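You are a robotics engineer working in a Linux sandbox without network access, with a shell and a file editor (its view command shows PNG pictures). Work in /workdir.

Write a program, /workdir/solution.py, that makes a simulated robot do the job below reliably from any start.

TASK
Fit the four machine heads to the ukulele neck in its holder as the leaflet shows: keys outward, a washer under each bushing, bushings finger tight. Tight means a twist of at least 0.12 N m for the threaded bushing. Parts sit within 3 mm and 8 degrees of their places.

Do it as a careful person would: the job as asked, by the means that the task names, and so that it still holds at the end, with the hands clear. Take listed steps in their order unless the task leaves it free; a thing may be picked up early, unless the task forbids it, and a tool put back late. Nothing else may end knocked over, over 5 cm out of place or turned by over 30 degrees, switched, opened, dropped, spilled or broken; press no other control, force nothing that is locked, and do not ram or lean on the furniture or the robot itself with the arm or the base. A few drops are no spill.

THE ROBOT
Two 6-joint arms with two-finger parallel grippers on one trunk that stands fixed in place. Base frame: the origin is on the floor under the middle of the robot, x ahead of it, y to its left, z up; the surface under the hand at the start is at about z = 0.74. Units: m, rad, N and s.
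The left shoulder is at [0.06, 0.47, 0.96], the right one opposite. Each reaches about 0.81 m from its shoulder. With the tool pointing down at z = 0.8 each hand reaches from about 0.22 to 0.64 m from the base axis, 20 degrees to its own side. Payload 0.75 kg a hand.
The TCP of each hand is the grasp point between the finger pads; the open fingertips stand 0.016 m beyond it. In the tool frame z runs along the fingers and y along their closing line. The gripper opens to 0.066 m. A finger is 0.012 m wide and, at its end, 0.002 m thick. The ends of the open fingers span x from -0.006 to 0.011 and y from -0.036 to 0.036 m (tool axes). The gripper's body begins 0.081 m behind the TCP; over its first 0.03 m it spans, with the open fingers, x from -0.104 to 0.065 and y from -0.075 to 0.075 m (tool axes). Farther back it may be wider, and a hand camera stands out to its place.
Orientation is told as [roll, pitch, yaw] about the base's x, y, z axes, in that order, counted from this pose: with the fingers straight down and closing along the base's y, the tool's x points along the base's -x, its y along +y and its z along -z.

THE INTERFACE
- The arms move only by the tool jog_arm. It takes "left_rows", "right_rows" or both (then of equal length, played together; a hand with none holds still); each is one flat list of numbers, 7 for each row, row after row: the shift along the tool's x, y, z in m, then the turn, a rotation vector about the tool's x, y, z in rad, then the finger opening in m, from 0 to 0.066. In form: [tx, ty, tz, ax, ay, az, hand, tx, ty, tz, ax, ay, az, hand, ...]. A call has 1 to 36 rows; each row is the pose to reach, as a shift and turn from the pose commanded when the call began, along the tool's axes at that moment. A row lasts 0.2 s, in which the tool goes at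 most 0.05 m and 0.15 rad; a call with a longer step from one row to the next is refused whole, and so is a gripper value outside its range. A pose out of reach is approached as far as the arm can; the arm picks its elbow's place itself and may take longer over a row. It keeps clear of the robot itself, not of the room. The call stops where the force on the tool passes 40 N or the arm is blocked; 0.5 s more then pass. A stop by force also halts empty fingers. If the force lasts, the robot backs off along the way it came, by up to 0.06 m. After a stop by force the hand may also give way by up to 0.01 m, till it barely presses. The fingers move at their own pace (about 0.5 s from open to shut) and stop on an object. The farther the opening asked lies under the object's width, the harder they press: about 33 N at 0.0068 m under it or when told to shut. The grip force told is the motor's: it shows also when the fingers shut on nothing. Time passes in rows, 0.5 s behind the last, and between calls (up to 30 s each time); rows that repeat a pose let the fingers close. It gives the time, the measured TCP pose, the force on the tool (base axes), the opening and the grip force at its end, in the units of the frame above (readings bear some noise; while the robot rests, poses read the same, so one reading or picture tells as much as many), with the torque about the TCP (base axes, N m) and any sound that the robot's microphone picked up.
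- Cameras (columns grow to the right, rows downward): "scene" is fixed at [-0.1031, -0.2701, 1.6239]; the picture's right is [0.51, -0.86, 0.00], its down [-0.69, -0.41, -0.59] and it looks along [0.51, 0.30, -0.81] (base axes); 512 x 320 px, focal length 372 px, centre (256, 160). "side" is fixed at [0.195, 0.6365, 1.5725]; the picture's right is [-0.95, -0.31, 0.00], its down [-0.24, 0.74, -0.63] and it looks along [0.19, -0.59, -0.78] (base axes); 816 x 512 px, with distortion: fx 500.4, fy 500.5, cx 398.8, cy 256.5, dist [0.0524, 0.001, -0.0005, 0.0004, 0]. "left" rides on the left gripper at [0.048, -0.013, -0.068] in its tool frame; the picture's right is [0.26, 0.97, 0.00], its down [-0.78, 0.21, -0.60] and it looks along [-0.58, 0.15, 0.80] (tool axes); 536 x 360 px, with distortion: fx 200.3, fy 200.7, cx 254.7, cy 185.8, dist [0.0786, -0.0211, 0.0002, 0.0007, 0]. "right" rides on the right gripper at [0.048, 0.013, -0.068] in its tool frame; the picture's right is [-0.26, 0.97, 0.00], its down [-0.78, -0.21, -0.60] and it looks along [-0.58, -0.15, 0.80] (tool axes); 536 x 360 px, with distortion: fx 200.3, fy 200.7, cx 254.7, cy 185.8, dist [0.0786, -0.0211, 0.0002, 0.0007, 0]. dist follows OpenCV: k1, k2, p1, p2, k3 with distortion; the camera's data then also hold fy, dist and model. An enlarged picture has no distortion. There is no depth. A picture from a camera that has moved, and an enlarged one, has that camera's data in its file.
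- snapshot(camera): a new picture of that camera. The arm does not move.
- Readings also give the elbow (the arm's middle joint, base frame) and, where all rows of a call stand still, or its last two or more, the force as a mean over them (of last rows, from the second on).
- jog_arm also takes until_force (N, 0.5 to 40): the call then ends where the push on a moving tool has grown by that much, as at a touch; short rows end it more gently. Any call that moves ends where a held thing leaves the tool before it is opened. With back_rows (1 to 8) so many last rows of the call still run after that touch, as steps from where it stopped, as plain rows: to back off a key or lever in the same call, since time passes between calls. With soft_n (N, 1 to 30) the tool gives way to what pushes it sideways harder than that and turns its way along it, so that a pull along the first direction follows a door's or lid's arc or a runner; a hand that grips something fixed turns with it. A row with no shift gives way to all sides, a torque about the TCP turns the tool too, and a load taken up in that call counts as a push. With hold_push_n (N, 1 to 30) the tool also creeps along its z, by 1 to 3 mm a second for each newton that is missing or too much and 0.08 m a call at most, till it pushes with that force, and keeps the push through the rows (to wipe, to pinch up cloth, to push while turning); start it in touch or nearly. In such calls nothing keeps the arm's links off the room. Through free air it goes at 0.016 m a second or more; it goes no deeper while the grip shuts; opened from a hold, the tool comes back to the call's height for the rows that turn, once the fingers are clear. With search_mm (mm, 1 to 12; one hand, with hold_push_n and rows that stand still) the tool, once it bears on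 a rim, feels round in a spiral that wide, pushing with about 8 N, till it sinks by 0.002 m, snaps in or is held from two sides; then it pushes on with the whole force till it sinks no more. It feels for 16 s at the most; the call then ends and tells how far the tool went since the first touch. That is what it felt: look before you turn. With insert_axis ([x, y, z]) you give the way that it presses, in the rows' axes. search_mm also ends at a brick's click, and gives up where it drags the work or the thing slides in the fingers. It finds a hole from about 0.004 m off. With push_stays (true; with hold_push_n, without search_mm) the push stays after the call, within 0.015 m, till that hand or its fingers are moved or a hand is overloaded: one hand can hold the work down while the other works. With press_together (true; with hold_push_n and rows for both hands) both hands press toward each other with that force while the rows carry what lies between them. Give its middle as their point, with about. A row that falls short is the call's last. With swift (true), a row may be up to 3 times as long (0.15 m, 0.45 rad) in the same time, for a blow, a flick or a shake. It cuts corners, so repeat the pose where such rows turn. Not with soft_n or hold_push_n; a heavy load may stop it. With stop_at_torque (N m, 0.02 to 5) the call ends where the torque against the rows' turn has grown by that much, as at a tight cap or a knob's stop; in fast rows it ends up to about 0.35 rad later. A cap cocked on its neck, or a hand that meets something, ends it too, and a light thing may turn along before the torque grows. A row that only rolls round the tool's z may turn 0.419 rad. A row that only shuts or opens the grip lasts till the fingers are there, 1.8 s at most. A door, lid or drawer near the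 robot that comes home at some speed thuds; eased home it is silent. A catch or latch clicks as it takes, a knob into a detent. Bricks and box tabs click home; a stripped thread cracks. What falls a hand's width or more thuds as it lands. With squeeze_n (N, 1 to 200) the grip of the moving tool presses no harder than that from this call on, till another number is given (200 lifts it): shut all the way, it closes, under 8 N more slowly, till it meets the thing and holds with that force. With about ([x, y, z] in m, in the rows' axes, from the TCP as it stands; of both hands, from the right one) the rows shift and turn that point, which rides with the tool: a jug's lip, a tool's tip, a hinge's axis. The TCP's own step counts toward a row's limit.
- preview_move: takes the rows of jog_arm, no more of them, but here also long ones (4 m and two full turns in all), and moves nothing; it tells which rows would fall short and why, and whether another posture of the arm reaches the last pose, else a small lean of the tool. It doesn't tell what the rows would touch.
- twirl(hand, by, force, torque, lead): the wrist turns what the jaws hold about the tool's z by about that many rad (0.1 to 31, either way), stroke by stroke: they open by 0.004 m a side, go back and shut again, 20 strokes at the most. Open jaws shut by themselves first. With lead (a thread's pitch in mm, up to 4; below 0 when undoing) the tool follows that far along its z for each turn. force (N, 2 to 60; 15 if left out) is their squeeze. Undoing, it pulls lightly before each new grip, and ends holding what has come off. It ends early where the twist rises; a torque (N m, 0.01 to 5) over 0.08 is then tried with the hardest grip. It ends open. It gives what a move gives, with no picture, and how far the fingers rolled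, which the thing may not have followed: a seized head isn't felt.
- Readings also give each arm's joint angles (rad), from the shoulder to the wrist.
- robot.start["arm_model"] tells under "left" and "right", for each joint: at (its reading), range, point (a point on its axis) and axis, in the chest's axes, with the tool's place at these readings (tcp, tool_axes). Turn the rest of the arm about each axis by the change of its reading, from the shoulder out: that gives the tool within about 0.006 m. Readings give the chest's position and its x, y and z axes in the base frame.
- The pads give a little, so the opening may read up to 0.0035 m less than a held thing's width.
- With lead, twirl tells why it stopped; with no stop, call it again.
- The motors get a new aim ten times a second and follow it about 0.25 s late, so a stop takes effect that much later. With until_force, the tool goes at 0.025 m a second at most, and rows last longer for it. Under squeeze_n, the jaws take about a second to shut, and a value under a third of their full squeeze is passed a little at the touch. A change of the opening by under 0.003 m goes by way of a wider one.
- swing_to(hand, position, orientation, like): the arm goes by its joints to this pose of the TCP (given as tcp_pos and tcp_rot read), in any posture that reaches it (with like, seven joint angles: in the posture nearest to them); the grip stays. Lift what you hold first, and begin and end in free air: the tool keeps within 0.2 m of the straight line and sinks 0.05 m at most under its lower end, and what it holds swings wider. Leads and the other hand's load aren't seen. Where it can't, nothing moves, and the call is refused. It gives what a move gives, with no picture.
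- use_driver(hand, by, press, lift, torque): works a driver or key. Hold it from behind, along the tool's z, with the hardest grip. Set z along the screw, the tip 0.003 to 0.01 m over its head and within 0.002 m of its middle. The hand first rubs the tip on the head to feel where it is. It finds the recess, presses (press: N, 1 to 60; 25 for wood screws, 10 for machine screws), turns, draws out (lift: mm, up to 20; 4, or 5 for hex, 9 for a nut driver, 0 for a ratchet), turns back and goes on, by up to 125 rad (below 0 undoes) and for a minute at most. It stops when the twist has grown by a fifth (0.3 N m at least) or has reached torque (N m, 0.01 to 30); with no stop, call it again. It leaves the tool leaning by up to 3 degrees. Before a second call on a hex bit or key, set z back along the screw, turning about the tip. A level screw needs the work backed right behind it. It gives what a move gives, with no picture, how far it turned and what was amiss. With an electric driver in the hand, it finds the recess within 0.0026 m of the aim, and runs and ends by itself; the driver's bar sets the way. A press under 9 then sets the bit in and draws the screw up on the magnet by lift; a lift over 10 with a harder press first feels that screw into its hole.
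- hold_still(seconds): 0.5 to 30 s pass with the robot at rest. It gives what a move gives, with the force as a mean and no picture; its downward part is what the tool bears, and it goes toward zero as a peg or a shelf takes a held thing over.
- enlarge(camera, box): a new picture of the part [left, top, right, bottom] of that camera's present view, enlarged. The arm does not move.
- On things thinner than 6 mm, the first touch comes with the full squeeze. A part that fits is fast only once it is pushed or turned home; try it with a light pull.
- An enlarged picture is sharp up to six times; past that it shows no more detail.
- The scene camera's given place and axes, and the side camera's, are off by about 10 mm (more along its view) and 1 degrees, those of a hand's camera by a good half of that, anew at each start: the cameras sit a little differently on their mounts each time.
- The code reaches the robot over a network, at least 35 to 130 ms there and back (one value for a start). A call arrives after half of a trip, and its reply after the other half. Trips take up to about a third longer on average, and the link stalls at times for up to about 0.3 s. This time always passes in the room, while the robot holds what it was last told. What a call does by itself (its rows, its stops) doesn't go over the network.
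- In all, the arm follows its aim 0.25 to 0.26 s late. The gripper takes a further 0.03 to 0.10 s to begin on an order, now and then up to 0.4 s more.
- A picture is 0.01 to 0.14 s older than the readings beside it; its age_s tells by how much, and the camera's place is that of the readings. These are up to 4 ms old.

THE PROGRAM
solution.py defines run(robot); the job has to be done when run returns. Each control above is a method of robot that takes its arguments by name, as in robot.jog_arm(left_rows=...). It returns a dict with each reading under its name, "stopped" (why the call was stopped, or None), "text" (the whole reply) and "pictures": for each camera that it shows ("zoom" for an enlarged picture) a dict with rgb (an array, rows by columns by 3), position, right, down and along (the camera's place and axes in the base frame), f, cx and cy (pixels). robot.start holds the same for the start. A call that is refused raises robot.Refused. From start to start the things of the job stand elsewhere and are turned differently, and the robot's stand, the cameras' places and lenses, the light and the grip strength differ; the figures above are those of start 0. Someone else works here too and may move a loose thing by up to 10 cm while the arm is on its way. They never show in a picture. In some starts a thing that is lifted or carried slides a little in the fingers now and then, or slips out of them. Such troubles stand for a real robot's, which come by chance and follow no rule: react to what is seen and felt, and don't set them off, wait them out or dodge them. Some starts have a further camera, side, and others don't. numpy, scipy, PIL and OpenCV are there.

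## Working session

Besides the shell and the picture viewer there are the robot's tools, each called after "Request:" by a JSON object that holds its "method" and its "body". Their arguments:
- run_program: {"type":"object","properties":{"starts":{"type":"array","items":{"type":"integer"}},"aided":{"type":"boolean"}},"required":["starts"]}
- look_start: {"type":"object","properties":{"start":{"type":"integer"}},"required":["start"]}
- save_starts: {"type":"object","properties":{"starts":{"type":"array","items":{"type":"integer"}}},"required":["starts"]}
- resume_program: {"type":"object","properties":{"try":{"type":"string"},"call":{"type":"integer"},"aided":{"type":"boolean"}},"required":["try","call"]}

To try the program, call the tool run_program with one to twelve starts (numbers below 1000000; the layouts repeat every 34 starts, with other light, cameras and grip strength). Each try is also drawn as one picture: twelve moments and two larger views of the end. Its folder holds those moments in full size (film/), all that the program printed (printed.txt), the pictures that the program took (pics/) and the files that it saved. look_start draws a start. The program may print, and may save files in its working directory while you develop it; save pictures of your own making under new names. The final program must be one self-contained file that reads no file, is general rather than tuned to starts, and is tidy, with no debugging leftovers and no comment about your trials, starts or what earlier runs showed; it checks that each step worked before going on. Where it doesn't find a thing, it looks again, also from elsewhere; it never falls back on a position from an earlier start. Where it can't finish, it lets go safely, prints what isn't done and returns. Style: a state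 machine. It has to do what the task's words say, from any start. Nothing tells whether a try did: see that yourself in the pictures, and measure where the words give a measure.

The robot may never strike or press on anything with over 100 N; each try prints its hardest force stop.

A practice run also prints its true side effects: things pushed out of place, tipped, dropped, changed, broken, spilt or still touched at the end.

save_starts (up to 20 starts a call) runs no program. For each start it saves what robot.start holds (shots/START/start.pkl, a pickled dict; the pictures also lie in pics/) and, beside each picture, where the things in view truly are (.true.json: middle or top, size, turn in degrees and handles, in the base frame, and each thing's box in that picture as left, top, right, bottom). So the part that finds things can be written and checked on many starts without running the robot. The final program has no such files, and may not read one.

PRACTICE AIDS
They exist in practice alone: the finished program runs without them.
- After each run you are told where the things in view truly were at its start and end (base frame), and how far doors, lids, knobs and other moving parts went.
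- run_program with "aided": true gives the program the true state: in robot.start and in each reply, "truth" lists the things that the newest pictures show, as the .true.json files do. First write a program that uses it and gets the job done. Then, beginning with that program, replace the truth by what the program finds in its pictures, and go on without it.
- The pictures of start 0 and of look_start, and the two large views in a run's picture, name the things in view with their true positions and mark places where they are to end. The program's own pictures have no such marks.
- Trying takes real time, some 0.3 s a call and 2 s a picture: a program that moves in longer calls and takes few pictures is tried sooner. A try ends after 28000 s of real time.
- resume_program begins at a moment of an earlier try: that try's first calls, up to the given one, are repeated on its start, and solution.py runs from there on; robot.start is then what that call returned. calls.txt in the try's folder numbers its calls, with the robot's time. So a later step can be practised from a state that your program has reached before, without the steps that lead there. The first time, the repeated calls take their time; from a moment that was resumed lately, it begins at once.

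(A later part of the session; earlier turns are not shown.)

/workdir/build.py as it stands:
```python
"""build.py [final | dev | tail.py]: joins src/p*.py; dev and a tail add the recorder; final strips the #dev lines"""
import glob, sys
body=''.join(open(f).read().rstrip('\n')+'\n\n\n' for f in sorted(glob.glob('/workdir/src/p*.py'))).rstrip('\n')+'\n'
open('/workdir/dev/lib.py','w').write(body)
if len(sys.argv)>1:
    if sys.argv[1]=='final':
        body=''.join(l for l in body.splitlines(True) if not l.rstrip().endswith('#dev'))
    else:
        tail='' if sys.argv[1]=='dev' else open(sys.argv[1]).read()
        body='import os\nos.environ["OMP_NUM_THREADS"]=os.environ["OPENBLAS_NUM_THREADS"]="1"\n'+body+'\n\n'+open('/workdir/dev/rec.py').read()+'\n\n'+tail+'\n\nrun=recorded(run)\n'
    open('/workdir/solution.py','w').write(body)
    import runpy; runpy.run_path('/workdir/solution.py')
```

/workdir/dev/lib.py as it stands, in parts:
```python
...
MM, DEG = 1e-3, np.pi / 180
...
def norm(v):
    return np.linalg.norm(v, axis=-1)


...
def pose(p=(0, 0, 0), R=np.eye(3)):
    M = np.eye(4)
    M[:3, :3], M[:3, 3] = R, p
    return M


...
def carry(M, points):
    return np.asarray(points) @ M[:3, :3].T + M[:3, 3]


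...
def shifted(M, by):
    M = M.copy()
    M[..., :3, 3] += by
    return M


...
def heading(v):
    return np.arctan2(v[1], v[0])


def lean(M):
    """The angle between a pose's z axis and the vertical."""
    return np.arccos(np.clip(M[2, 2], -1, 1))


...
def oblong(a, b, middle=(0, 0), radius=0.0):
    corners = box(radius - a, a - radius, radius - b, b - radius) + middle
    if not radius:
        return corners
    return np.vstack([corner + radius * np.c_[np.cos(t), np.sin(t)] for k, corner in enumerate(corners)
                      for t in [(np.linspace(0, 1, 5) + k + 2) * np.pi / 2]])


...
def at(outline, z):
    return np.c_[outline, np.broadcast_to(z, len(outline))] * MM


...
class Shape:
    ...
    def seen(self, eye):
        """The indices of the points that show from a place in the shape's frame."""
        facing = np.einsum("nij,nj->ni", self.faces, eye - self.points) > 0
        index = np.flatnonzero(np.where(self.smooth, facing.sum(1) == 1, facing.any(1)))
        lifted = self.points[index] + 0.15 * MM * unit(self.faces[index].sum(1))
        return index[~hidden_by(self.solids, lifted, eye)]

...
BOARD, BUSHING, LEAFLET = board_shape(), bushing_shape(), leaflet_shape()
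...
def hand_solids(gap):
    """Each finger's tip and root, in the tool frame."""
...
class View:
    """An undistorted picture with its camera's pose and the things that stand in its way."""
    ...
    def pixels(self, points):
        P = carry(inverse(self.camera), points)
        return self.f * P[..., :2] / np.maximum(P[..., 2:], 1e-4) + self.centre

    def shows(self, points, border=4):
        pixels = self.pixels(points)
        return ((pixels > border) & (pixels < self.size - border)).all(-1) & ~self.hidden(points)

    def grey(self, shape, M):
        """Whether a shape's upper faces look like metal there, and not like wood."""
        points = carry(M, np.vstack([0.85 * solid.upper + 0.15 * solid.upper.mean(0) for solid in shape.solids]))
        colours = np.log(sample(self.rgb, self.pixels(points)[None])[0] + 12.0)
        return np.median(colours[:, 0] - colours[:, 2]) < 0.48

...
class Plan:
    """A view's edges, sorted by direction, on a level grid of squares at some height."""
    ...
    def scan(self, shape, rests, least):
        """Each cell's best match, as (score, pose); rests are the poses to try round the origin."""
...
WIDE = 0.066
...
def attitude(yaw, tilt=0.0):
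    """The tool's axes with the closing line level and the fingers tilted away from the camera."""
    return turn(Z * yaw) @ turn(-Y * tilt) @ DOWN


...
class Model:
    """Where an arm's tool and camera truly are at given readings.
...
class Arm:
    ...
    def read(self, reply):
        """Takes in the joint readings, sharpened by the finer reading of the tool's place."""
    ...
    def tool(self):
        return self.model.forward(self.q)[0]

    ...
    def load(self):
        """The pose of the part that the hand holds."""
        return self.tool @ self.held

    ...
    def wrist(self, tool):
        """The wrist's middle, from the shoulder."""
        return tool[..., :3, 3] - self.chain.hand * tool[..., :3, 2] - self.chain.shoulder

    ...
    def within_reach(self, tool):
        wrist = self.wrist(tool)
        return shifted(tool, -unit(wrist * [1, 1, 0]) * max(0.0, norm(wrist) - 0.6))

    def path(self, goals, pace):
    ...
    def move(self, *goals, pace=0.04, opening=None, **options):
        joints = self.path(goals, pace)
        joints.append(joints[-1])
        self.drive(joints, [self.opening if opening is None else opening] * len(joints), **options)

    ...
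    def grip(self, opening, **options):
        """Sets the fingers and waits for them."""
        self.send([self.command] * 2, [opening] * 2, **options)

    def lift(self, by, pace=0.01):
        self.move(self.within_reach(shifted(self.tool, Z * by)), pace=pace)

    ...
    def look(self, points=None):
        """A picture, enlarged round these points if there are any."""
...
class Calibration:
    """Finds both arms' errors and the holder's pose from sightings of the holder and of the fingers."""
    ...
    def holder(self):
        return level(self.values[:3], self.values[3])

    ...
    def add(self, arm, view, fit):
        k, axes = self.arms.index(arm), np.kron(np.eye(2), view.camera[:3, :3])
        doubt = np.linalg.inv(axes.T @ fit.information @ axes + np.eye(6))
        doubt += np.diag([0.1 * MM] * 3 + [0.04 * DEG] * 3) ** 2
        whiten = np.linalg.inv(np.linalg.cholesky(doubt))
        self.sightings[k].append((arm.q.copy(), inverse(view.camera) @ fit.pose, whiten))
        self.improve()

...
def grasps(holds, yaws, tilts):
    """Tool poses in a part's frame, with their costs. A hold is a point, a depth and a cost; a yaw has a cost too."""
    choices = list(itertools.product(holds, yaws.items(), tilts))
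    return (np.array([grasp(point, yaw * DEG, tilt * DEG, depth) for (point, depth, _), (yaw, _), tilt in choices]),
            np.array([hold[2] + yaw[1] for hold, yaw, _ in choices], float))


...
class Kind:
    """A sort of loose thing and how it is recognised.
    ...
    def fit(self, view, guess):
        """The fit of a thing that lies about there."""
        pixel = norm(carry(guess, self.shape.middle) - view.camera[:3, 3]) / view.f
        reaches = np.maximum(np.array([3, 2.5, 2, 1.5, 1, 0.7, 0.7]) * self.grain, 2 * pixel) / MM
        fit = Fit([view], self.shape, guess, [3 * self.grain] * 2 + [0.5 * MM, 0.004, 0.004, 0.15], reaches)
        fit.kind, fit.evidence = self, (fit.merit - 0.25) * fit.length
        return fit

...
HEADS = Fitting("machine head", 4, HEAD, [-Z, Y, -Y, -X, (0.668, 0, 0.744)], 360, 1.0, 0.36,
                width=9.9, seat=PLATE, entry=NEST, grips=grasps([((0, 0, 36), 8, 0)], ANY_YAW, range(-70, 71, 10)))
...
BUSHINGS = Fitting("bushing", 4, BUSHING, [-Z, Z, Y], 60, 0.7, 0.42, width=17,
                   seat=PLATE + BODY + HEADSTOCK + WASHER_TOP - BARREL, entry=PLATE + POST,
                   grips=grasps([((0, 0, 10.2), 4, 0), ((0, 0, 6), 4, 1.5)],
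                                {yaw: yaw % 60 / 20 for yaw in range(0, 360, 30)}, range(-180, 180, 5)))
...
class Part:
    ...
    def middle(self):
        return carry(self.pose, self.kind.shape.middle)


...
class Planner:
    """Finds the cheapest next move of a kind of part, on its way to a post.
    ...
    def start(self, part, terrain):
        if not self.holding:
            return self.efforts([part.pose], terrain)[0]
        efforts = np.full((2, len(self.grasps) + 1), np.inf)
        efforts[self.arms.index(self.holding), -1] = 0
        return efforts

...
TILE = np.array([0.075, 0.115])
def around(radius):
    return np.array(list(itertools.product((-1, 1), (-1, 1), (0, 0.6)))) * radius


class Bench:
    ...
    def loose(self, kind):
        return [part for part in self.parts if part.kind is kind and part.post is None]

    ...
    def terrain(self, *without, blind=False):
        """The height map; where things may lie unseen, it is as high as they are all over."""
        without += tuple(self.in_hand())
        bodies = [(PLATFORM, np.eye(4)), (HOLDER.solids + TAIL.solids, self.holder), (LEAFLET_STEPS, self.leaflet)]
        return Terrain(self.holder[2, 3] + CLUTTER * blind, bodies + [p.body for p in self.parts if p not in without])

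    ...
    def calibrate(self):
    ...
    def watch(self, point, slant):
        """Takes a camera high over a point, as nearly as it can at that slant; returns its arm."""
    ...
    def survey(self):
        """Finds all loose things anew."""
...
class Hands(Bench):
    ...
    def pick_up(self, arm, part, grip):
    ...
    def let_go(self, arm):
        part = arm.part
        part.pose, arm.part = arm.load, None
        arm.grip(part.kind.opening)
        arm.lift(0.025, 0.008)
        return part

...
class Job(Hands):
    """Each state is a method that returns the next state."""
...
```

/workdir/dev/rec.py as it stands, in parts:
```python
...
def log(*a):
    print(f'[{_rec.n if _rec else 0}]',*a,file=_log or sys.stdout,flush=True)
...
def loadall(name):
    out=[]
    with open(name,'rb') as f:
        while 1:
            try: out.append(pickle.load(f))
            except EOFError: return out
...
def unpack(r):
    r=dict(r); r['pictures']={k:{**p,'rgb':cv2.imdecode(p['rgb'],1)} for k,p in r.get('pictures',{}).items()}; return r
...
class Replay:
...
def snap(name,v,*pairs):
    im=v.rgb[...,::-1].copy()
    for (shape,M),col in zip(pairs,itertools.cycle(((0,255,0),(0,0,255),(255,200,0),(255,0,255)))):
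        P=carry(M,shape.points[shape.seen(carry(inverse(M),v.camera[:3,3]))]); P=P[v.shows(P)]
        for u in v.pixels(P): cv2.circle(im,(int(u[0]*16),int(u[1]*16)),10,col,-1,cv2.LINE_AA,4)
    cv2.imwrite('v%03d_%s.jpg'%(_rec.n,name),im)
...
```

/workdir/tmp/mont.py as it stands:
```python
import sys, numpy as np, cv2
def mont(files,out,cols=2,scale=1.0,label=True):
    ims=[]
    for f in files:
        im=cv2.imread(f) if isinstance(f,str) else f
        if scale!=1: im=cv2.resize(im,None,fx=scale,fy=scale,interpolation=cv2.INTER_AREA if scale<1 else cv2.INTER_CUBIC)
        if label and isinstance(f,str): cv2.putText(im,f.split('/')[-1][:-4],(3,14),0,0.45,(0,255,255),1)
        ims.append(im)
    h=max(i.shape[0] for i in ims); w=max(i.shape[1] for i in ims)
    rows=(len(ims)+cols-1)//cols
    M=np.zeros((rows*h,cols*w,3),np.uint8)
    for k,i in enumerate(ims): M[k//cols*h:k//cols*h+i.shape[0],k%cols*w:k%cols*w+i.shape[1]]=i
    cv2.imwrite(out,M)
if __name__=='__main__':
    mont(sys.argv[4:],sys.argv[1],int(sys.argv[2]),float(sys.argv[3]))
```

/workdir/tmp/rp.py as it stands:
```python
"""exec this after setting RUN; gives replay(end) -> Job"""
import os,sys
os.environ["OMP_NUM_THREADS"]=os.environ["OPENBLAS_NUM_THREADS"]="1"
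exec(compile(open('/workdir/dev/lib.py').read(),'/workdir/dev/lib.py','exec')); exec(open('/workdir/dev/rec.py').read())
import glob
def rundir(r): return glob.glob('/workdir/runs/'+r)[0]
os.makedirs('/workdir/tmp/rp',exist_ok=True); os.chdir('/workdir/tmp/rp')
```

View /workdir/tmp/m.png

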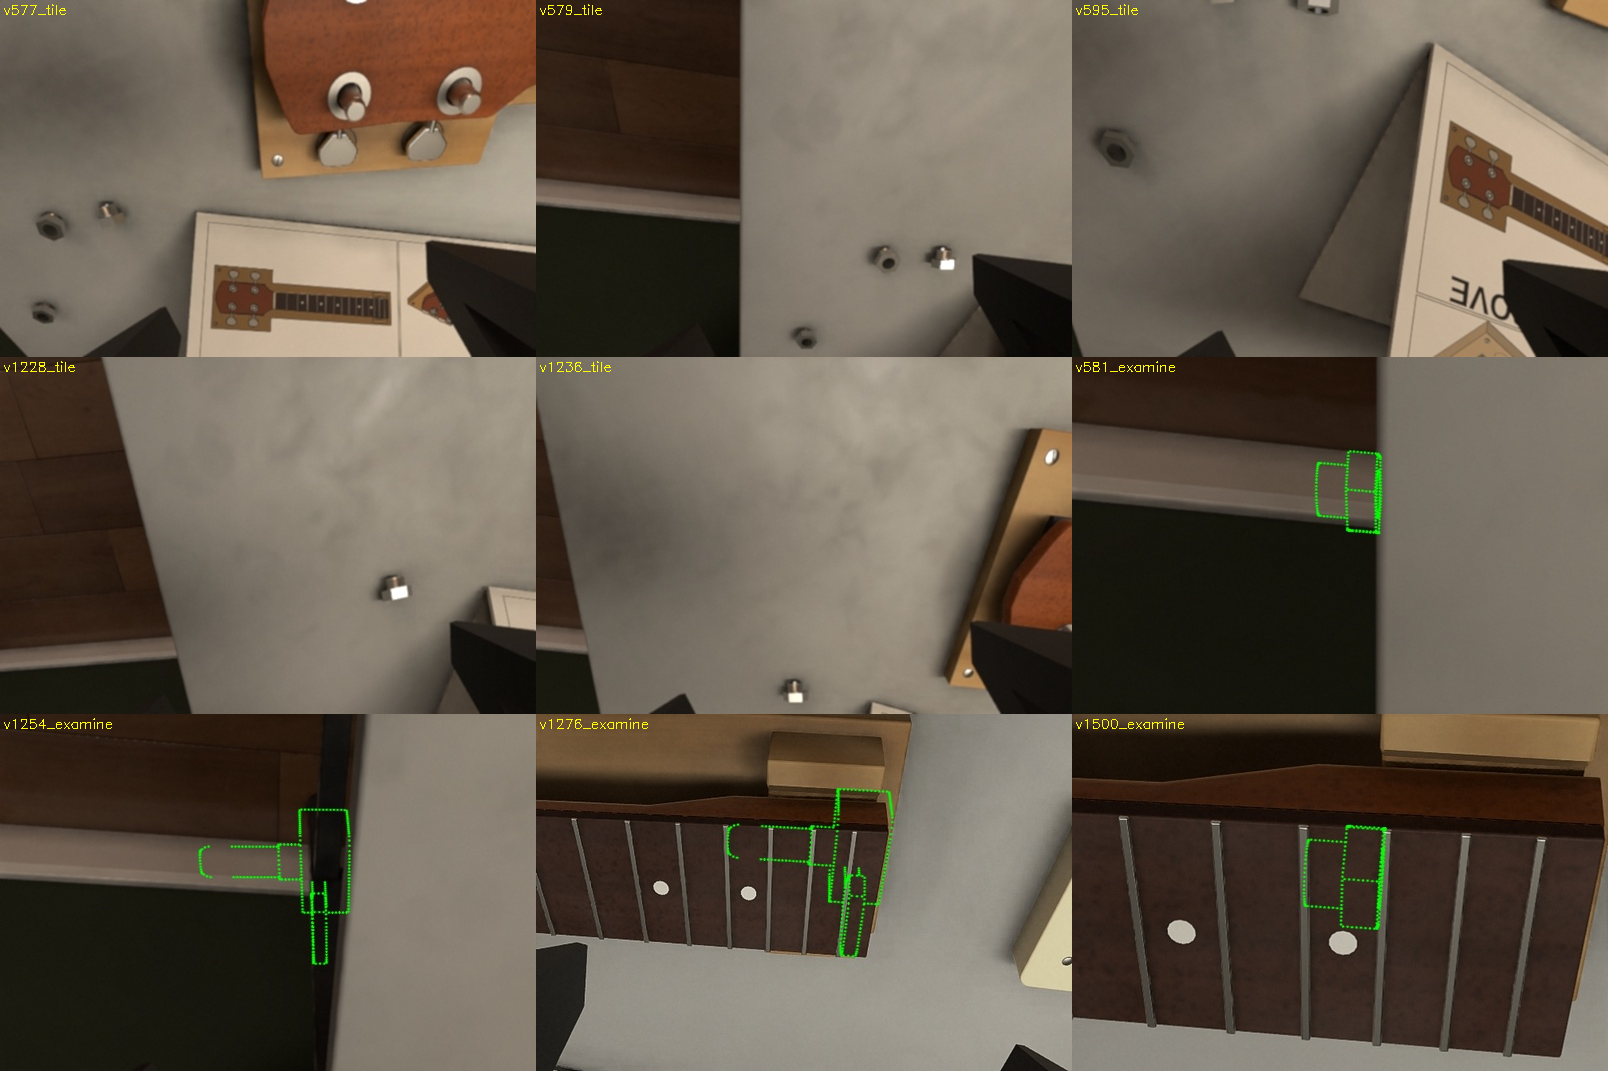

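```bash
cd /workdir && cat >> tmp/rp.py <<'E'
class Past:
    """a run's calibrated Job, and its views by call number"""
    def __init__(s,run):
        global _log
        s.R=Replay(rundir(run)); s.J=Job(s.R); s.calls=[None]+[c for c in s.R.L[1:] if c[2] is not None]
        f=rundir(run)+'/cal.pkl'
        if os.path.exists(f):
            models,s.J.holder,s.J.leaflet=pickle.load(open(f,'rb'))
            for a,m in zip(s.J.arms,models): a.model=Model(a.chain,a.mount,m)
        else:
            keep=_log; _log=open('/dev/null','w'); old=Calibration.model; last={}
            def model(self,k,values): last['c']=self; return old(self,k,values)
            Calibration.model=model; s.J.calibrate(); Calibration.model=old; _log=keep; c=last['c']
            pickle.dump(([c.values[o] for o in c.own],s.J.holder,s.J.leaflet),open(f,'wb'))
    def go(s,n):
        for a in s.J.arms:
            for k in range(n,0,-1):
                if a.side+'_tcp_rot' in s.calls[k][2]: a.read(s.calls[k][2]); break
        s.R.n=n
    def view(s,n):
        while s.calls[n][0]!='enlarge': n-=1
        s.go(n); _,kw,r=s.calls[n]; a=s.arm=s.J.arms[kw['camera']=='right']
        return View(unpack(r)['pictures']['zoom'],a.tool@a.eye,[(hand_solids(a.gap),a.tool)])
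E
cat > tmp/t4.py <<'E'
exec(open('/workdir/tmp/rp.py').read())
P=Past('032_start6'); J=P.J; c=np.array([.559,-.169,.74])
K=Kind('b',4,BUSHING,[-Z,Z,Y,(0,.931,-.366)],60,0.7,.42)
for n in (577,579,1228,1236):
    v=P.view(n); plane=Plan(v,c[:2]-.014,c[:2]+.014,J.holder[2,3]+.007,K.grain); F=[]
    for lies in K.lies:
        for score,match in plane.scan(BUSHING,[shifted(M,Z*J.holder[2,3]) for M in lies],.1)[:1]:
            f=K.fit(v,match); F.append(f); print(n,'lean %.0f score %.2f merit %.2f q %.2f'%(lean(match)/DEG,score,f.merit,f.quality),v.grey(BUSHING,match),carry(f.pose,BUSHING.middle)*1000,heading(f.pose[:,2])/DEG)
    u=v.pixels(c+Z*.007); k=8; x0,y0=(u-[33,22]).astype(int)
    im=cv2.warpAffine(v.rgb,np.array([[k,0,-k*x0],[0,k,-k*y0]],float),(536,357),flags=cv2.INTER_CUBIC)
    v.rgb=im; v.f*=k; v.centre=(v.centre-[x0,y0])*k
    snap('a',v,(BUSHING,F[2].pose)); snap('b',v,(BUSHING,F[3].pose))
E
python3 tmp/t4.py; python3 tmp/mont.py tmp/m.png 4 0.75 tmp/rp/v{577,579,1228,1236}_a.jpg tmp/rp/v{577,579,1228,1236}_b.jpg
```

```text
577 lean 0 score 0.23 merit 0.22 q 0.27 True [ 554.67 -162.86  747.35] -18.60825004792782
577 lean 180 score 0.23 merit 0.25 q 0.26 True [ 559.09 -163.44  747.32] 125.97879821254578
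577 lean 90 score 0.31 merit 0.38 q 0.42 True [ 557.69 -166.17  749.06] -85.55479791354848
577 lean 69 score 0.33 merit 0.29 q 0.32 True [ 558.96 -170.98  748.49] -106.09596678885028
579 lean 0 score 0.23 merit 0.20 q 0.22 True [ 553.51 -178.5   747.37] 173.32890627352637
579 lean 180 score 0.22 merit 0.34 q 0.37 True [ 561.21 -169.18  747.29] 150.14359203442115
579 lean 90 score 0.39 merit 0.34 q 0.40 True [ 558.07 -177.    749.12] 80.57049545421582
579 lean 69 score 0.28 merit 0.30 q 0.35 True [ 559.15 -172.5   748.43] -112.62402706133304
1228 lean 0 score 0.23 merit 0.16 q 0.21 True [ 559.09 -167.17  747.36] 123.06032556945233
1228 lean 180 score 0.27 merit 0.27 q 0.32 True [ 559.17 -170.64  747.34] -101.88365582183452
1228 lean 90 score 0.26 merit 0.19 q 0.22 True [ 554.26 -171.26  749.11] 3.8692663140260755
1228 lean 69 score 0.46 merit 0.53 q 0.55 True [ 558.68 -170.91  748.51] 4.947888848248908
1236 lean 0 score 0.30 merit 0.32 q 0.35 True [ 556.75 -172.94  747.37] 158.4798008926919
1236 lean 180 score 0.30 merit 0.43 q 0.45 True [ 560.29 -170.9   747.36] 159.8907564320439
1236 lean 90 score 0.39 merit 0.38 q 0.43 True [ 557.61 -168.22  749.11] -98.85852498074625
1236 lean 69 score 0.40 merit 0.35 q 0.39 True [ 556.82 -168.78  748.42] -93.25407255146189
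```

View /workdir/tmp/m.png

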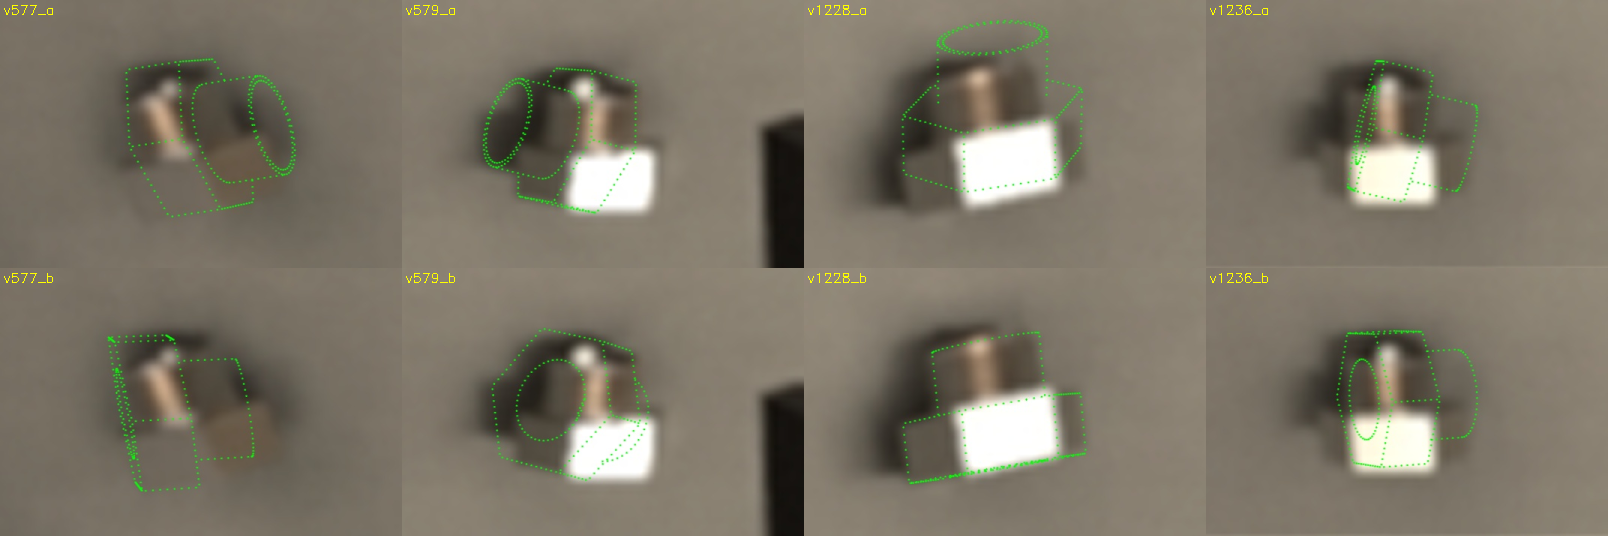

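```bash
cd /workdir && cat > dev/e13.py <<'E'
def run(robot):
    J=Job(robot); J.calibrate(); J.survey(); rng=np.random.default_rng(int(J.holder[0,3]*1e6))
    def truth(): return [t for t in _rec.last.get('truth',[]) if t['name'] in('machine head','threaded bushing')]
    spots=[]
    for part in J.loose(HEADS)+J.loose(BUSHINGS):
        try:
            if abs(part.middle[1]+.2)>.14 or part.middle[0]<.38: continue
            e=Planner(J.arms,part.kind,0).start(part,J.terrain(part))[1]
            if np.isinf(e.min()): continue
            arm=J.arms[1]; J.pick_up(arm,part,part.kind.grasps[e.argmin()])
            p=arm.tool[:3,3]+Z*rng.uniform(.02,.05); y=heading(arm.wrist(arm.tool))+rng.uniform(-1,1)
            t=np.arccos(-arm.tool[2,2])
            arm.move(arm.within_reach(pose(p,attitude(y,(50 if t<.35 else 0)*DEG))),pace=.02)
            J.let_go(arm); arm.lift(.04); spots.append(part.middle.copy()); J.parts.remove(part)
        except Setback as s: log('SETBACK',s); J.arms[1].part=None; J.arms[1].grip(WIDE); J.arms[1].lift(.06)
    for slant in (12,28,3):
        for x,y in ((.43,-.2),(.58,-.2)):
            point=np.array([x,y,.74]); arm=J.watch(point,slant*DEG)
            if not arm: continue
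            v=arm.look(point + at(oblong(*TILE / MM + 15), 10)); T=truth(); keep('sc',('tile',_rec.n,point,T))
            for t in T:
                c=np.array(t['centre'])
                if c[2]>.7 and v.shows(c+around(.015)).all():
                    arm.look(c+around(.035)); keep('sc',('zoom',_rec.n,c,t))
    keep('sc',('parts',0,None,[(p.kind.name,p.pose) for p in J.parts]))
E
python3 build.py dev/e13.py
```

```text
(no output)
```

Request:
{"method": "run_program", "body": {"starts": [1,5,8,13,14,15,18], "aided": true}}

```text
start 1: the program ran to its end; ended at 444 s after 240 calls; force stops 0; side effects: wn bush1 on the floor; picture: runs/033_start1/film.png
truly, at the start (base frame, m): machine head middle [0.478, -0.062, 0.765], turned 20.0 degrees; machine head middle [0.637, -0.077, 0.765], turned -26.0 degrees; machine head middle [0.546, -0.188, 0.765], turned -96.0 degrees; machine head middle [0.238, -0.067, 0.765], turned 171.0 degrees; bass ukulele neck middle [0.333, 0.239, 0.754], turned -97.0 degrees; washer middle [0.319, -0.057, 0.759], turned -87.0 degrees; washer middle [0.322, -0.102, 0.759], turned -87.0 degrees; washer middle [0.324, -0.147, 0.759], turned -87.0 degrees; washer middle [0.327, -0.192, 0.759], turned -87.0 degrees; threaded bushing middle [0.455, -0.126, 0.747], turned -85.0 degrees; threaded bushing middle [0.417, -0.255, 0.747], turned -141.0 degrees; threaded bushing middle [0.323, -0.242, 0.747], turned -106.0 degrees; threaded bushing middle [0.577, -0.106, 0.747], turned -51.0 degrees; washer board middle [0.348, -0.123, 0.749], turned -87.0 degrees
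truly, at the end (base frame, m): machine head middle [0.478, -0.062, 0.765], turned 20.0 degrees; machine head middle [0.458, -0.166, 0.769], turned -94.0 degrees; machine head middle [0.582, -0.153, 0.765], turned -85.0 degrees; machine head middle [0.238, -0.067, 0.765], turned 171.0 degrees; bass ukulele neck middle [0.333, 0.239, 0.754], turned -97.0 degrees; washer middle [0.319, -0.057, 0.759], turned -87.0 degrees; washer middle [0.322, -0.102, 0.759], turned -87.0 degrees; washer middle [0.324, -0.147, 0.759], turned -87.0 degrees; washer middle [0.327, -0.192, 0.759], turned -87.0 degrees; threaded bushing middle [0.523, -0.138, 0.747], turned -44.0 degrees; threaded bushing middle [0.33, 0.206, 0.007], turned 109.0 degrees; threaded bushing middle [0.323, -0.242, 0.747], turned -106.0 degrees; threaded bushing middle [0.533, -0.121, 0.749], turned -23.0 degrees; control knob middle [0.33, 0.55, 0.758], turned -90.0 degrees; control knob middle [0.4, 0.55, 0.758], turned -90.0 degrees; knob board middle [0.365, 0.585, 0.748], turned -90.0 degrees

start 5: the program ran to its end; ended at 401 s after 233 calls; force stops 0; side effects: wn head3 on the floor; picture: runs/033_start5/film.png
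truly, at the start (base frame, m): machine head middle [0.535, -0.098, 0.765], turned 104.0 degrees; machine head middle [0.615, -0.158, 0.765], turned 104.0 degrees; machine head middle [0.57, -0.268, 0.765], turned 161.0 degrees; machine head middle [0.692, -0.273, 0.765], turned -133.0 degrees; bass ukulele neck middle [0.393, 0.143, 0.754], turned -92.0 degrees; washer middle [0.365, -0.133, 0.759], turned -90.0 degrees; washer middle [0.365, -0.178, 0.759], turned -90.0 degrees; washer middle [0.365, -0.223, 0.759], turned -90.0 degrees; washer middle [0.365, -0.268, 0.759], turned -90.0 degrees; threaded bushing middle [0.512, -0.16, 0.747], turned -171.0 degrees; threaded bushing middle [0.625, -0.217, 0.747], turned -72.0 degrees; threaded bushing middle [0.678, -0.144, 0.747], turned -168.0 degrees; threaded bushing middle [0.298, -0.22, 0.747], turned -52.0 degrees; washer board middle [0.39, -0.2, 0.749], turned -90.0 degrees
truly, at the end (base frame, m): machine head middle [0.569, -0.071, 0.774], turned -126.0 degrees; machine head middle [0.492, -0.238, 0.769], turned -24.0 degrees; machine head middle [0.632, -0.235, 0.758], turned -171.0 degrees; machine head middle [0.732, -1.04, 0.015], turned -62.0 degrees; bass ukulele neck middle [0.393, 0.143, 0.754], turned -92.0 degrees; washer middle [0.365, -0.133, 0.759], turned -90.0 degrees; washer middle [0.365, -0.178, 0.759], turned -90.0 degrees; washer middle [0.365, -0.223, 0.759], turned -90.0 degrees; washer middle [0.365, -0.268, 0.759], turned -90.0 degrees; threaded bushing middle [0.567, -0.18, 0.749], turned -74.0 degrees; threaded bushing middle [0.637, -0.212, 0.747], turned -79.0 degrees; threaded bushing middle [0.62, -0.193, 0.749], turned -99.0 degrees; threaded bushing middle [0.298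, -0.22, 0.747], turned -52.0 degrees; control knob middle [0.38, 0.5, 0.758], turned -90.0 degrees; washer board middle [0.39, -0.2, 0.749], turned -90.0 degrees; switch tip middle [0.38, 0.57, 0.759], turned -90.0 degrees

start 8: the program ran to its end; ended at 358 s after 187 calls; force stops 0; side effects: none; picture: runs/033_start8/film.png
truly, at the start (base frame, m): machine head middle [0.443, -0.037, 0.765], turned -131.0 degrees; machine head middle [0.628, -0.05, 0.765], turned -19.0 degrees; machine head middle [0.495, -0.131, 0.765], turned -56.0 degrees; machine head middle [0.512, -0.195, 0.765], turned 93.0 degrees; bass ukulele neck middle [0.33, 0.229, 0.754], turned -95.0 degrees; washer middle [0.31, -0.106, 0.759], turned -89.0 degrees; washer middle [0.311, -0.151, 0.759], turned -89.0 degrees; washer middle [0.311, -0.196, 0.759], turned -89.0 degrees; washer middle [0.312, -0.241, 0.759], turned -89.0 degrees; threaded bushing middle [0.61, -0.22, 0.747], turned -61.0 degrees; threaded bushing middle [0.564, -0.053, 0.747], turned -11.0 degrees; threaded bushing middle [0.528, -0.037, 0.747], turned 81.0 degrees; threaded bushing middle [0.423, -0.211, 0.747], turned 5.0 degrees; washer board middle [0.336, -0.173, 0.749], turned -89.0 degrees
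truly, at the end (base frame, m): machine head middle [0.443, -0.037, 0.765], turned -131.0 degrees; machine head middle [0.628, -0.05, 0.765], turned -19.0 degrees; machine head middle [0.534, -0.071, 0.767], turned -49.0 degrees; machine head middle [0.512, -0.195, 0.765], turned 93.0 degrees; bass ukulele neck middle [0.33, 0.229, 0.754], turned -95.0 degrees; washer middle [0.31, -0.106, 0.759], turned -89.0 degrees; washer middle [0.311, -0.151, 0.759], turned -89.0 degrees; washer middle [0.311, -0.196, 0.759], turned -89.0 degrees; washer middle [0.312, -0.241, 0.759], turned -89.0 degrees; threaded bushing middle [0.622, -0.23, 0.747], turned -72.0 degrees; threaded bushing middle [0.567, -0.052, 0.747], turned -11.0 degrees; threaded bushing middle [0.528, -0.037, 0.747], turned 81.0 degrees; threaded bushing middle [0.438, -0.163, 0.749], turned 83.0 degrees; control knob middle [0.33, 0.55, 0.758], turned -90.0 degrees; control knob middle [0.4, 0.55, 0.758], turned -90.0 degrees; knob board middle [0.365, 0.585, 0.748], turned -90.0 degrees

start 13: the program ran to its end; ended at 419 s after 215 calls; force stops 0; side effects: none; picture: runs/033_start13/film.png
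truly, at the start (base frame, m): machine head middle [0.413, -0.126, 0.765], turned -108.0 degrees; machine head middle [0.523, -0.104, 0.765], turned 126.0 degrees; machine head middle [0.613, -0.266, 0.765], turned -83.0 degrees; machine head middle [0.611, -0.188, 0.765], turned -63.0 degrees; bass ukulele neck middle [0.302, 0.153, 0.754], turned -91.0 degrees; washer middle [0.249, -0.117, 0.759], turned -86.0 degrees; washer middle [0.252, -0.162, 0.759], turned -86.0 degrees; washer middle [0.255, -0.207, 0.759], turned -86.0 degrees; washer middle [0.258, -0.252, 0.759], turned -86.0 degrees; threaded bushing middle [0.377, -0.076, 0.747], turned 73.0 degrees; threaded bushing middle [0.489, -0.201, 0.747], turned -27.0 degrees; threaded bushing middle [0.214, -0.039, 0.747], turned 137.0 degrees; threaded bushing middle [0.426, -0.261, 0.747], turned 91.0 degrees; washer board middle [0.279, -0.183, 0.749], turned -86.0 degrees; leaflet middle [0.661, 0.178, 0.873], turned -86.0 degrees
truly, at the end (base frame, m): machine head middle [0.369, -0.062, 0.763], turned 114.0 degrees; machine head middle [0.553, -0.038, 0.771], turned 109.0 degrees; machine head middle [0.597, -0.198, 0.755], turned 98.0 degrees; machine head middle [0.608, -0.094, 0.765], turned -123.0 degrees; bass ukulele neck middle [0.302, 0.153, 0.754], turned -91.0 degrees; washer middle [0.249, -0.117, 0.759], turned -86.0 degrees; washer middle [0.252, -0.162, 0.759], turned -86.0 degrees; washer middle [0.255, -0.207, 0.759], turned -86.0 degrees; washer middle [0.258, -0.252, 0.759], turned -86.0 degrees; threaded bushing middle [0.365, -0.073, 0.747], turned 63.0 degrees; threaded bushing middle [0.493, -0.199, 0.747], turned -73.0 degrees; threaded bushing middle [0.214, -0.039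, 0.747], turned 137.0 degrees; threaded bushing middle [0.432, -0.217, 0.747], turned -112.0 degrees; control knob middle [0.35, 0.5, 0.758], turned -90.0 degrees; knob board middle [0.315, 0.535, 0.748], turned -90.0 degrees; soapbar pickup middle [0.48, 0.498, 0.751], turned -94.0 degrees

start 14: the program ran to its end; ended at 392 s after 182 calls; force stops 0; side effects: none; picture: runs/033_start14/film.png
truly, at the start (base frame, m): machine head middle [0.632, -0.237, 0.765], turned -172.0 degrees; machine head middle [0.539, -0.174, 0.765], turned -90.0 degrees; machine head middle [0.503, -0.274, 0.765], turned 112.0 degrees; machine head middle [0.407, -0.158, 0.765], turned 163.0 degrees; bass ukulele neck middle [0.3, 0.221, 0.754], turned -86.0 degrees; washer middle [0.265, -0.133, 0.759], turned -90.0 degrees; washer middle [0.265, -0.178, 0.759], turned -90.0 degrees; washer middle [0.265, -0.223, 0.759], turned -90.0 degrees; washer middle [0.265, -0.268, 0.759], turned -90.0 degrees; threaded bushing middle [0.545, -0.103, 0.747], turned -142.0 degrees; threaded bushing middle [0.392, -0.292, 0.747], turned -171.0 degrees; threaded bushing middle [0.291, -0.042, 0.747], turned 36.0 degrees; threaded bushing middle [0.247, -0.053, 0.747], turned -104.0 degrees; washer board middle [0.29, -0.2, 0.749], turned -90.0 degrees; leaflet middle [0.743, 0.1, 0.873], turned -94.0 degrees
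truly, at the end (base frame, m): machine head middle [0.633, -0.238, 0.765], turned -168.0 degrees; machine head middle [0.577, -0.064, 0.769], turned -168.0 degrees; machine head middle [0.614, -0.247, 0.756], turned 46.0 degrees; machine head middle [0.413, -0.109, 0.755], turned 167.0 degrees; bass ukulele neck middle [0.3, 0.221, 0.754], turned -86.0 degrees; washer middle [0.265, -0.133, 0.759], turned -90.0 degrees; washer middle [0.265, -0.178, 0.759], turned -90.0 degrees; washer middle [0.265, -0.223, 0.759], turned -90.0 degrees; washer middle [0.265, -0.268, 0.759], turned -90.0 degrees; threaded bushing middle [0.53, -0.082, 0.747], turned -130.0 degrees; threaded bushing middle [0.449, -0.215, 0.747], turned 110.0 degrees; threaded bushing middle [0.291, -0.042, 0.747], turned 36.0 degrees; threaded bushing middle [0.247, -0.053, 0.747], turned -104.0 degrees; washer board middle [0.29, -0.2, 0.749], turned -90.0 degrees; control knob middle [0.28, 0.5, 0.758], turned -90.0 degrees; control knob middle [0.35, 0.5, 0.758], turned -90.0 degrees
EXC Setback('the right arm fell short')

start 15: the program ran to its end; ended at 420 s after 249 calls; force stops 0; side effects: none; picture: runs/033_start15/film.png
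truly, at the start (base frame, m): machine head middle [0.496, -0.059, 0.765], turned 126.0 degrees; machine head middle [0.617, -0.064, 0.765], turned -58.0 degrees; machine head middle [0.462, -0.164, 0.765], turned -64.0 degrees; machine head middle [0.595, -0.147, 0.765], turned 112.0 degrees; bass ukulele neck middle [0.347, 0.258, 0.754], turned -87.0 degrees; washer middle [0.315, -0.083, 0.759], turned -90.0 degrees; washer middle [0.315, -0.128, 0.759], turned -90.0 degrees; washer middle [0.315, -0.173, 0.759], turned -90.0 degrees; washer middle [0.315, -0.218, 0.759], turned -90.0 degrees; threaded bushing middle [0.545, -0.231, 0.747], turned -118.0 degrees; threaded bushing middle [0.423, -0.058, 0.747], turned -137.0 degrees; threaded bushing middle [0.471, -0.253, 0.747], turned -77.0 degrees; threaded bushing middle [0.425, -0.213, 0.747], turned 115.0 degrees; washer board middle [0.34, -0.15, 0.749], turned -90.0 degrees
truly, at the end (base frame, m): machine head middle [0.51, -0.005, 0.762], turned 76.0 degrees; machine head middle [0.55, -0.071, 0.765], turned -47.0 degrees; machine head middle [0.479, -0.077, 0.755], turned 91.0 degrees; machine head middle [0.603, -0.141, 0.765], turned 126.0 degrees; bass ukulele neck middle [0.347, 0.258, 0.754], turned -87.0 degrees; washer middle [0.315, -0.083, 0.759], turned -90.0 degrees; washer middle [0.315, -0.128, 0.759], turned -90.0 degrees; washer middle [0.315, -0.173, 0.759], turned -90.0 degrees; washer middle [0.315, -0.218, 0.759], turned -90.0 degrees; threaded bushing middle [0.59, -0.236, 0.748], turned 131.0 degrees; threaded bushing middle [0.419, -0.051, 0.747], turned 97.0 degrees; threaded bushing middle [0.508, -0.229, 0.748], turned -153.0 degrees; threaded bushing middle [0.434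, -0.227, 0.749], turned -121.0 degrees; control knob middle [0.33, 0.55, 0.758], turned -90.0 degrees; control knob middle [0.4, 0.55, 0.758], turned -90.0 degrees; switch tip middle [0.33, 0.62, 0.759], turned -90.0 degrees

start 18: the program ran to its end; ended at 311 s after 173 calls; force stops 0; side effects: none; picture: runs/033_start18/film.png
truly, at the start (base frame, m): machine head middle [0.524, -0.194, 0.765], turned 118.0 degrees; machine head middle [0.615, -0.108, 0.765], turned -10.0 degrees; machine head middle [0.568, -0.006, 0.765], turned -78.0 degrees; machine head middle [0.447, -0.129, 0.765], turned 153.0 degrees; bass ukulele neck middle [0.331, 0.296, 0.754], turned -82.0 degrees; washer middle [0.296, -0.028, 0.759], turned -80.0 degrees; washer middle [0.304, -0.072, 0.759], turned -80.0 degrees; washer middle [0.312, -0.117, 0.759], turned -80.0 degrees; washer middle [0.319, -0.161, 0.759], turned -80.0 degrees; threaded bushing middle [0.45, -0.02, 0.747], turned -108.0 degrees; threaded bushing middle [0.566, -0.059, 0.747], turned 118.0 degrees; threaded bushing middle [0.461, -0.06, 0.747], turned 144.0 degrees; threaded bushing middle [0.261, 0.041, 0.747], turned -83.0 degrees; washer board middle [0.333, -0.09, 0.749], turned -80.0 degrees
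truly, at the end (base frame, m): machine head middle [0.564, -0.18, 0.765], turned 104.0 degrees; machine head middle [0.537, -0.14, 0.755], turned 166.0 degrees; machine head middle [0.568, -0.006, 0.765], turned -78.0 degrees; machine head middle [0.547, -0.106, 0.755], turned -42.0 degrees; bass ukulele neck middle [0.331, 0.296, 0.754], turned -82.0 degrees; washer middle [0.296, -0.028, 0.759], turned -80.0 degrees; washer middle [0.304, -0.072, 0.759], turned -80.0 degrees; washer middle [0.312, -0.117, 0.759], turned -80.0 degrees; washer middle [0.319, -0.161, 0.759], turned -80.0 degrees; threaded bushing middle [0.45, -0.02, 0.747], turned -108.0 degrees; threaded bushing middle [0.566, -0.059, 0.747], turned 118.0 degrees; threaded bushing middle [0.461, -0.06, 0.747], turned 144.0 degrees; threaded bushing middle [0.261, 0.041, 0.747], turned -83.0 degrees; control knob middle [0.33, 0.6, 0.758], turned -90.0 degrees; control knob middle [0.4, 0.6, 0.758], turned -90.0 degrees; washer board middle [0.333, -0.09, 0.749], turned -80.0 degrees
```

```bash
cd /workdir && tail -qn1 runs/033*/log.txt | tr '\n' ' '; grep -h -E "SETBACK|stopped|REFUSED" runs/033*/log.txt; python3 build.py; cat > tmp/t5.py <<'E'
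exec(open('/workdir/tmp/rp.py').read())
ims=[]; S=[]
for run in sorted(glob.glob('/workdir/runs/033*')):
    run=os.path.basename(run); P=Past(run); seen=set()
    for tag,n,c,t in loadall(rundir(run)+'/sc.pkl'):
        if tag!='zoom': continue
        S.append((run,n,t))
        key=tuple(t['centre'])
        if t['tilt']<2 or key in seen: continue
        seen.add(key); v=P.view(n); u=v.pixels(c).astype(int); r=int(v.f*(.04 if 'head' in t['name'] else .02)/norm(c-v.camera[:3,3]))
        im=cv2.resize(cv2.getRectSubPix(v.rgb,(2*r,2*r),(float(u[0]),float(u[1]))),(220,220),interpolation=cv2.INTER_AREA)[...,::-1].copy()
        cv2.putText(im,'%s %d t%d z%.0f'%(run[9:],n,t['tilt'],t['centre'][2]*1000-740),(2,12),0,.45,(0,255,255)); ims.append(im)
pickle.dump(S,open('/workdir/tmp/S.pkl','wb')); print(len(S),len(ims))
ims+=[ims[0]*0]*(-len(ims)%7)
cv2.imwrite('/workdir/tmp/m.png',np.vstack([np.hstack(ims[i:i+7]) for i in range(0,len(ims),7)]))
E
python3 tmp/t5.py
```

```text
[240] end; real 568 cpu 113 [215] end; real 518 cpu 97 [182] end; real 496 cpu 106 [249] end; real 534 cpu 96 [173] end; real 435 cpu 98 [233] end; real 530 cpu 102 [187] end; real 485 cpu 104 [160] SETBACK the machine head is no longer there
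[175] SETBACK the bushing is no longer there
[131] SETBACK the right arm fell short
[163] SETBACK the machine head is no longer there
[179] SETBACK the bushing is no longer there
    raise Setback(reply["stopped"] or f"the {self.side} arm fell short")
[140] stopped: stopped in row 12 (right hand): the held thing left the tool; the commanded pose is now the measured one
[140] SETBACK stopped in row 12 (right hand): the held thing left the tool; the commanded pose is now the measured one
[145] SETBACK the machine head is no longer there
[165] SETBACK the machine head is no longer there
[144] SETBACK the right arm fell short
[187] SETBACK the bushing doesn't lie as it seemed toTraceback (most recent call last):
  File "/workdir/tmp/t5.py", line 5, in <module>
    for tag,n,c,t in loadall(rundir(run)+'/sc.pkl'):
                     ~~~~~~~^^^^^^^^^^^^^^^^^^^^^^^
  File "<string>", line 11, in loadall
FileNotFoundError: [Errno 2] No such file or directory: '/workdir/runs/033_start14/sc.pkl'
```

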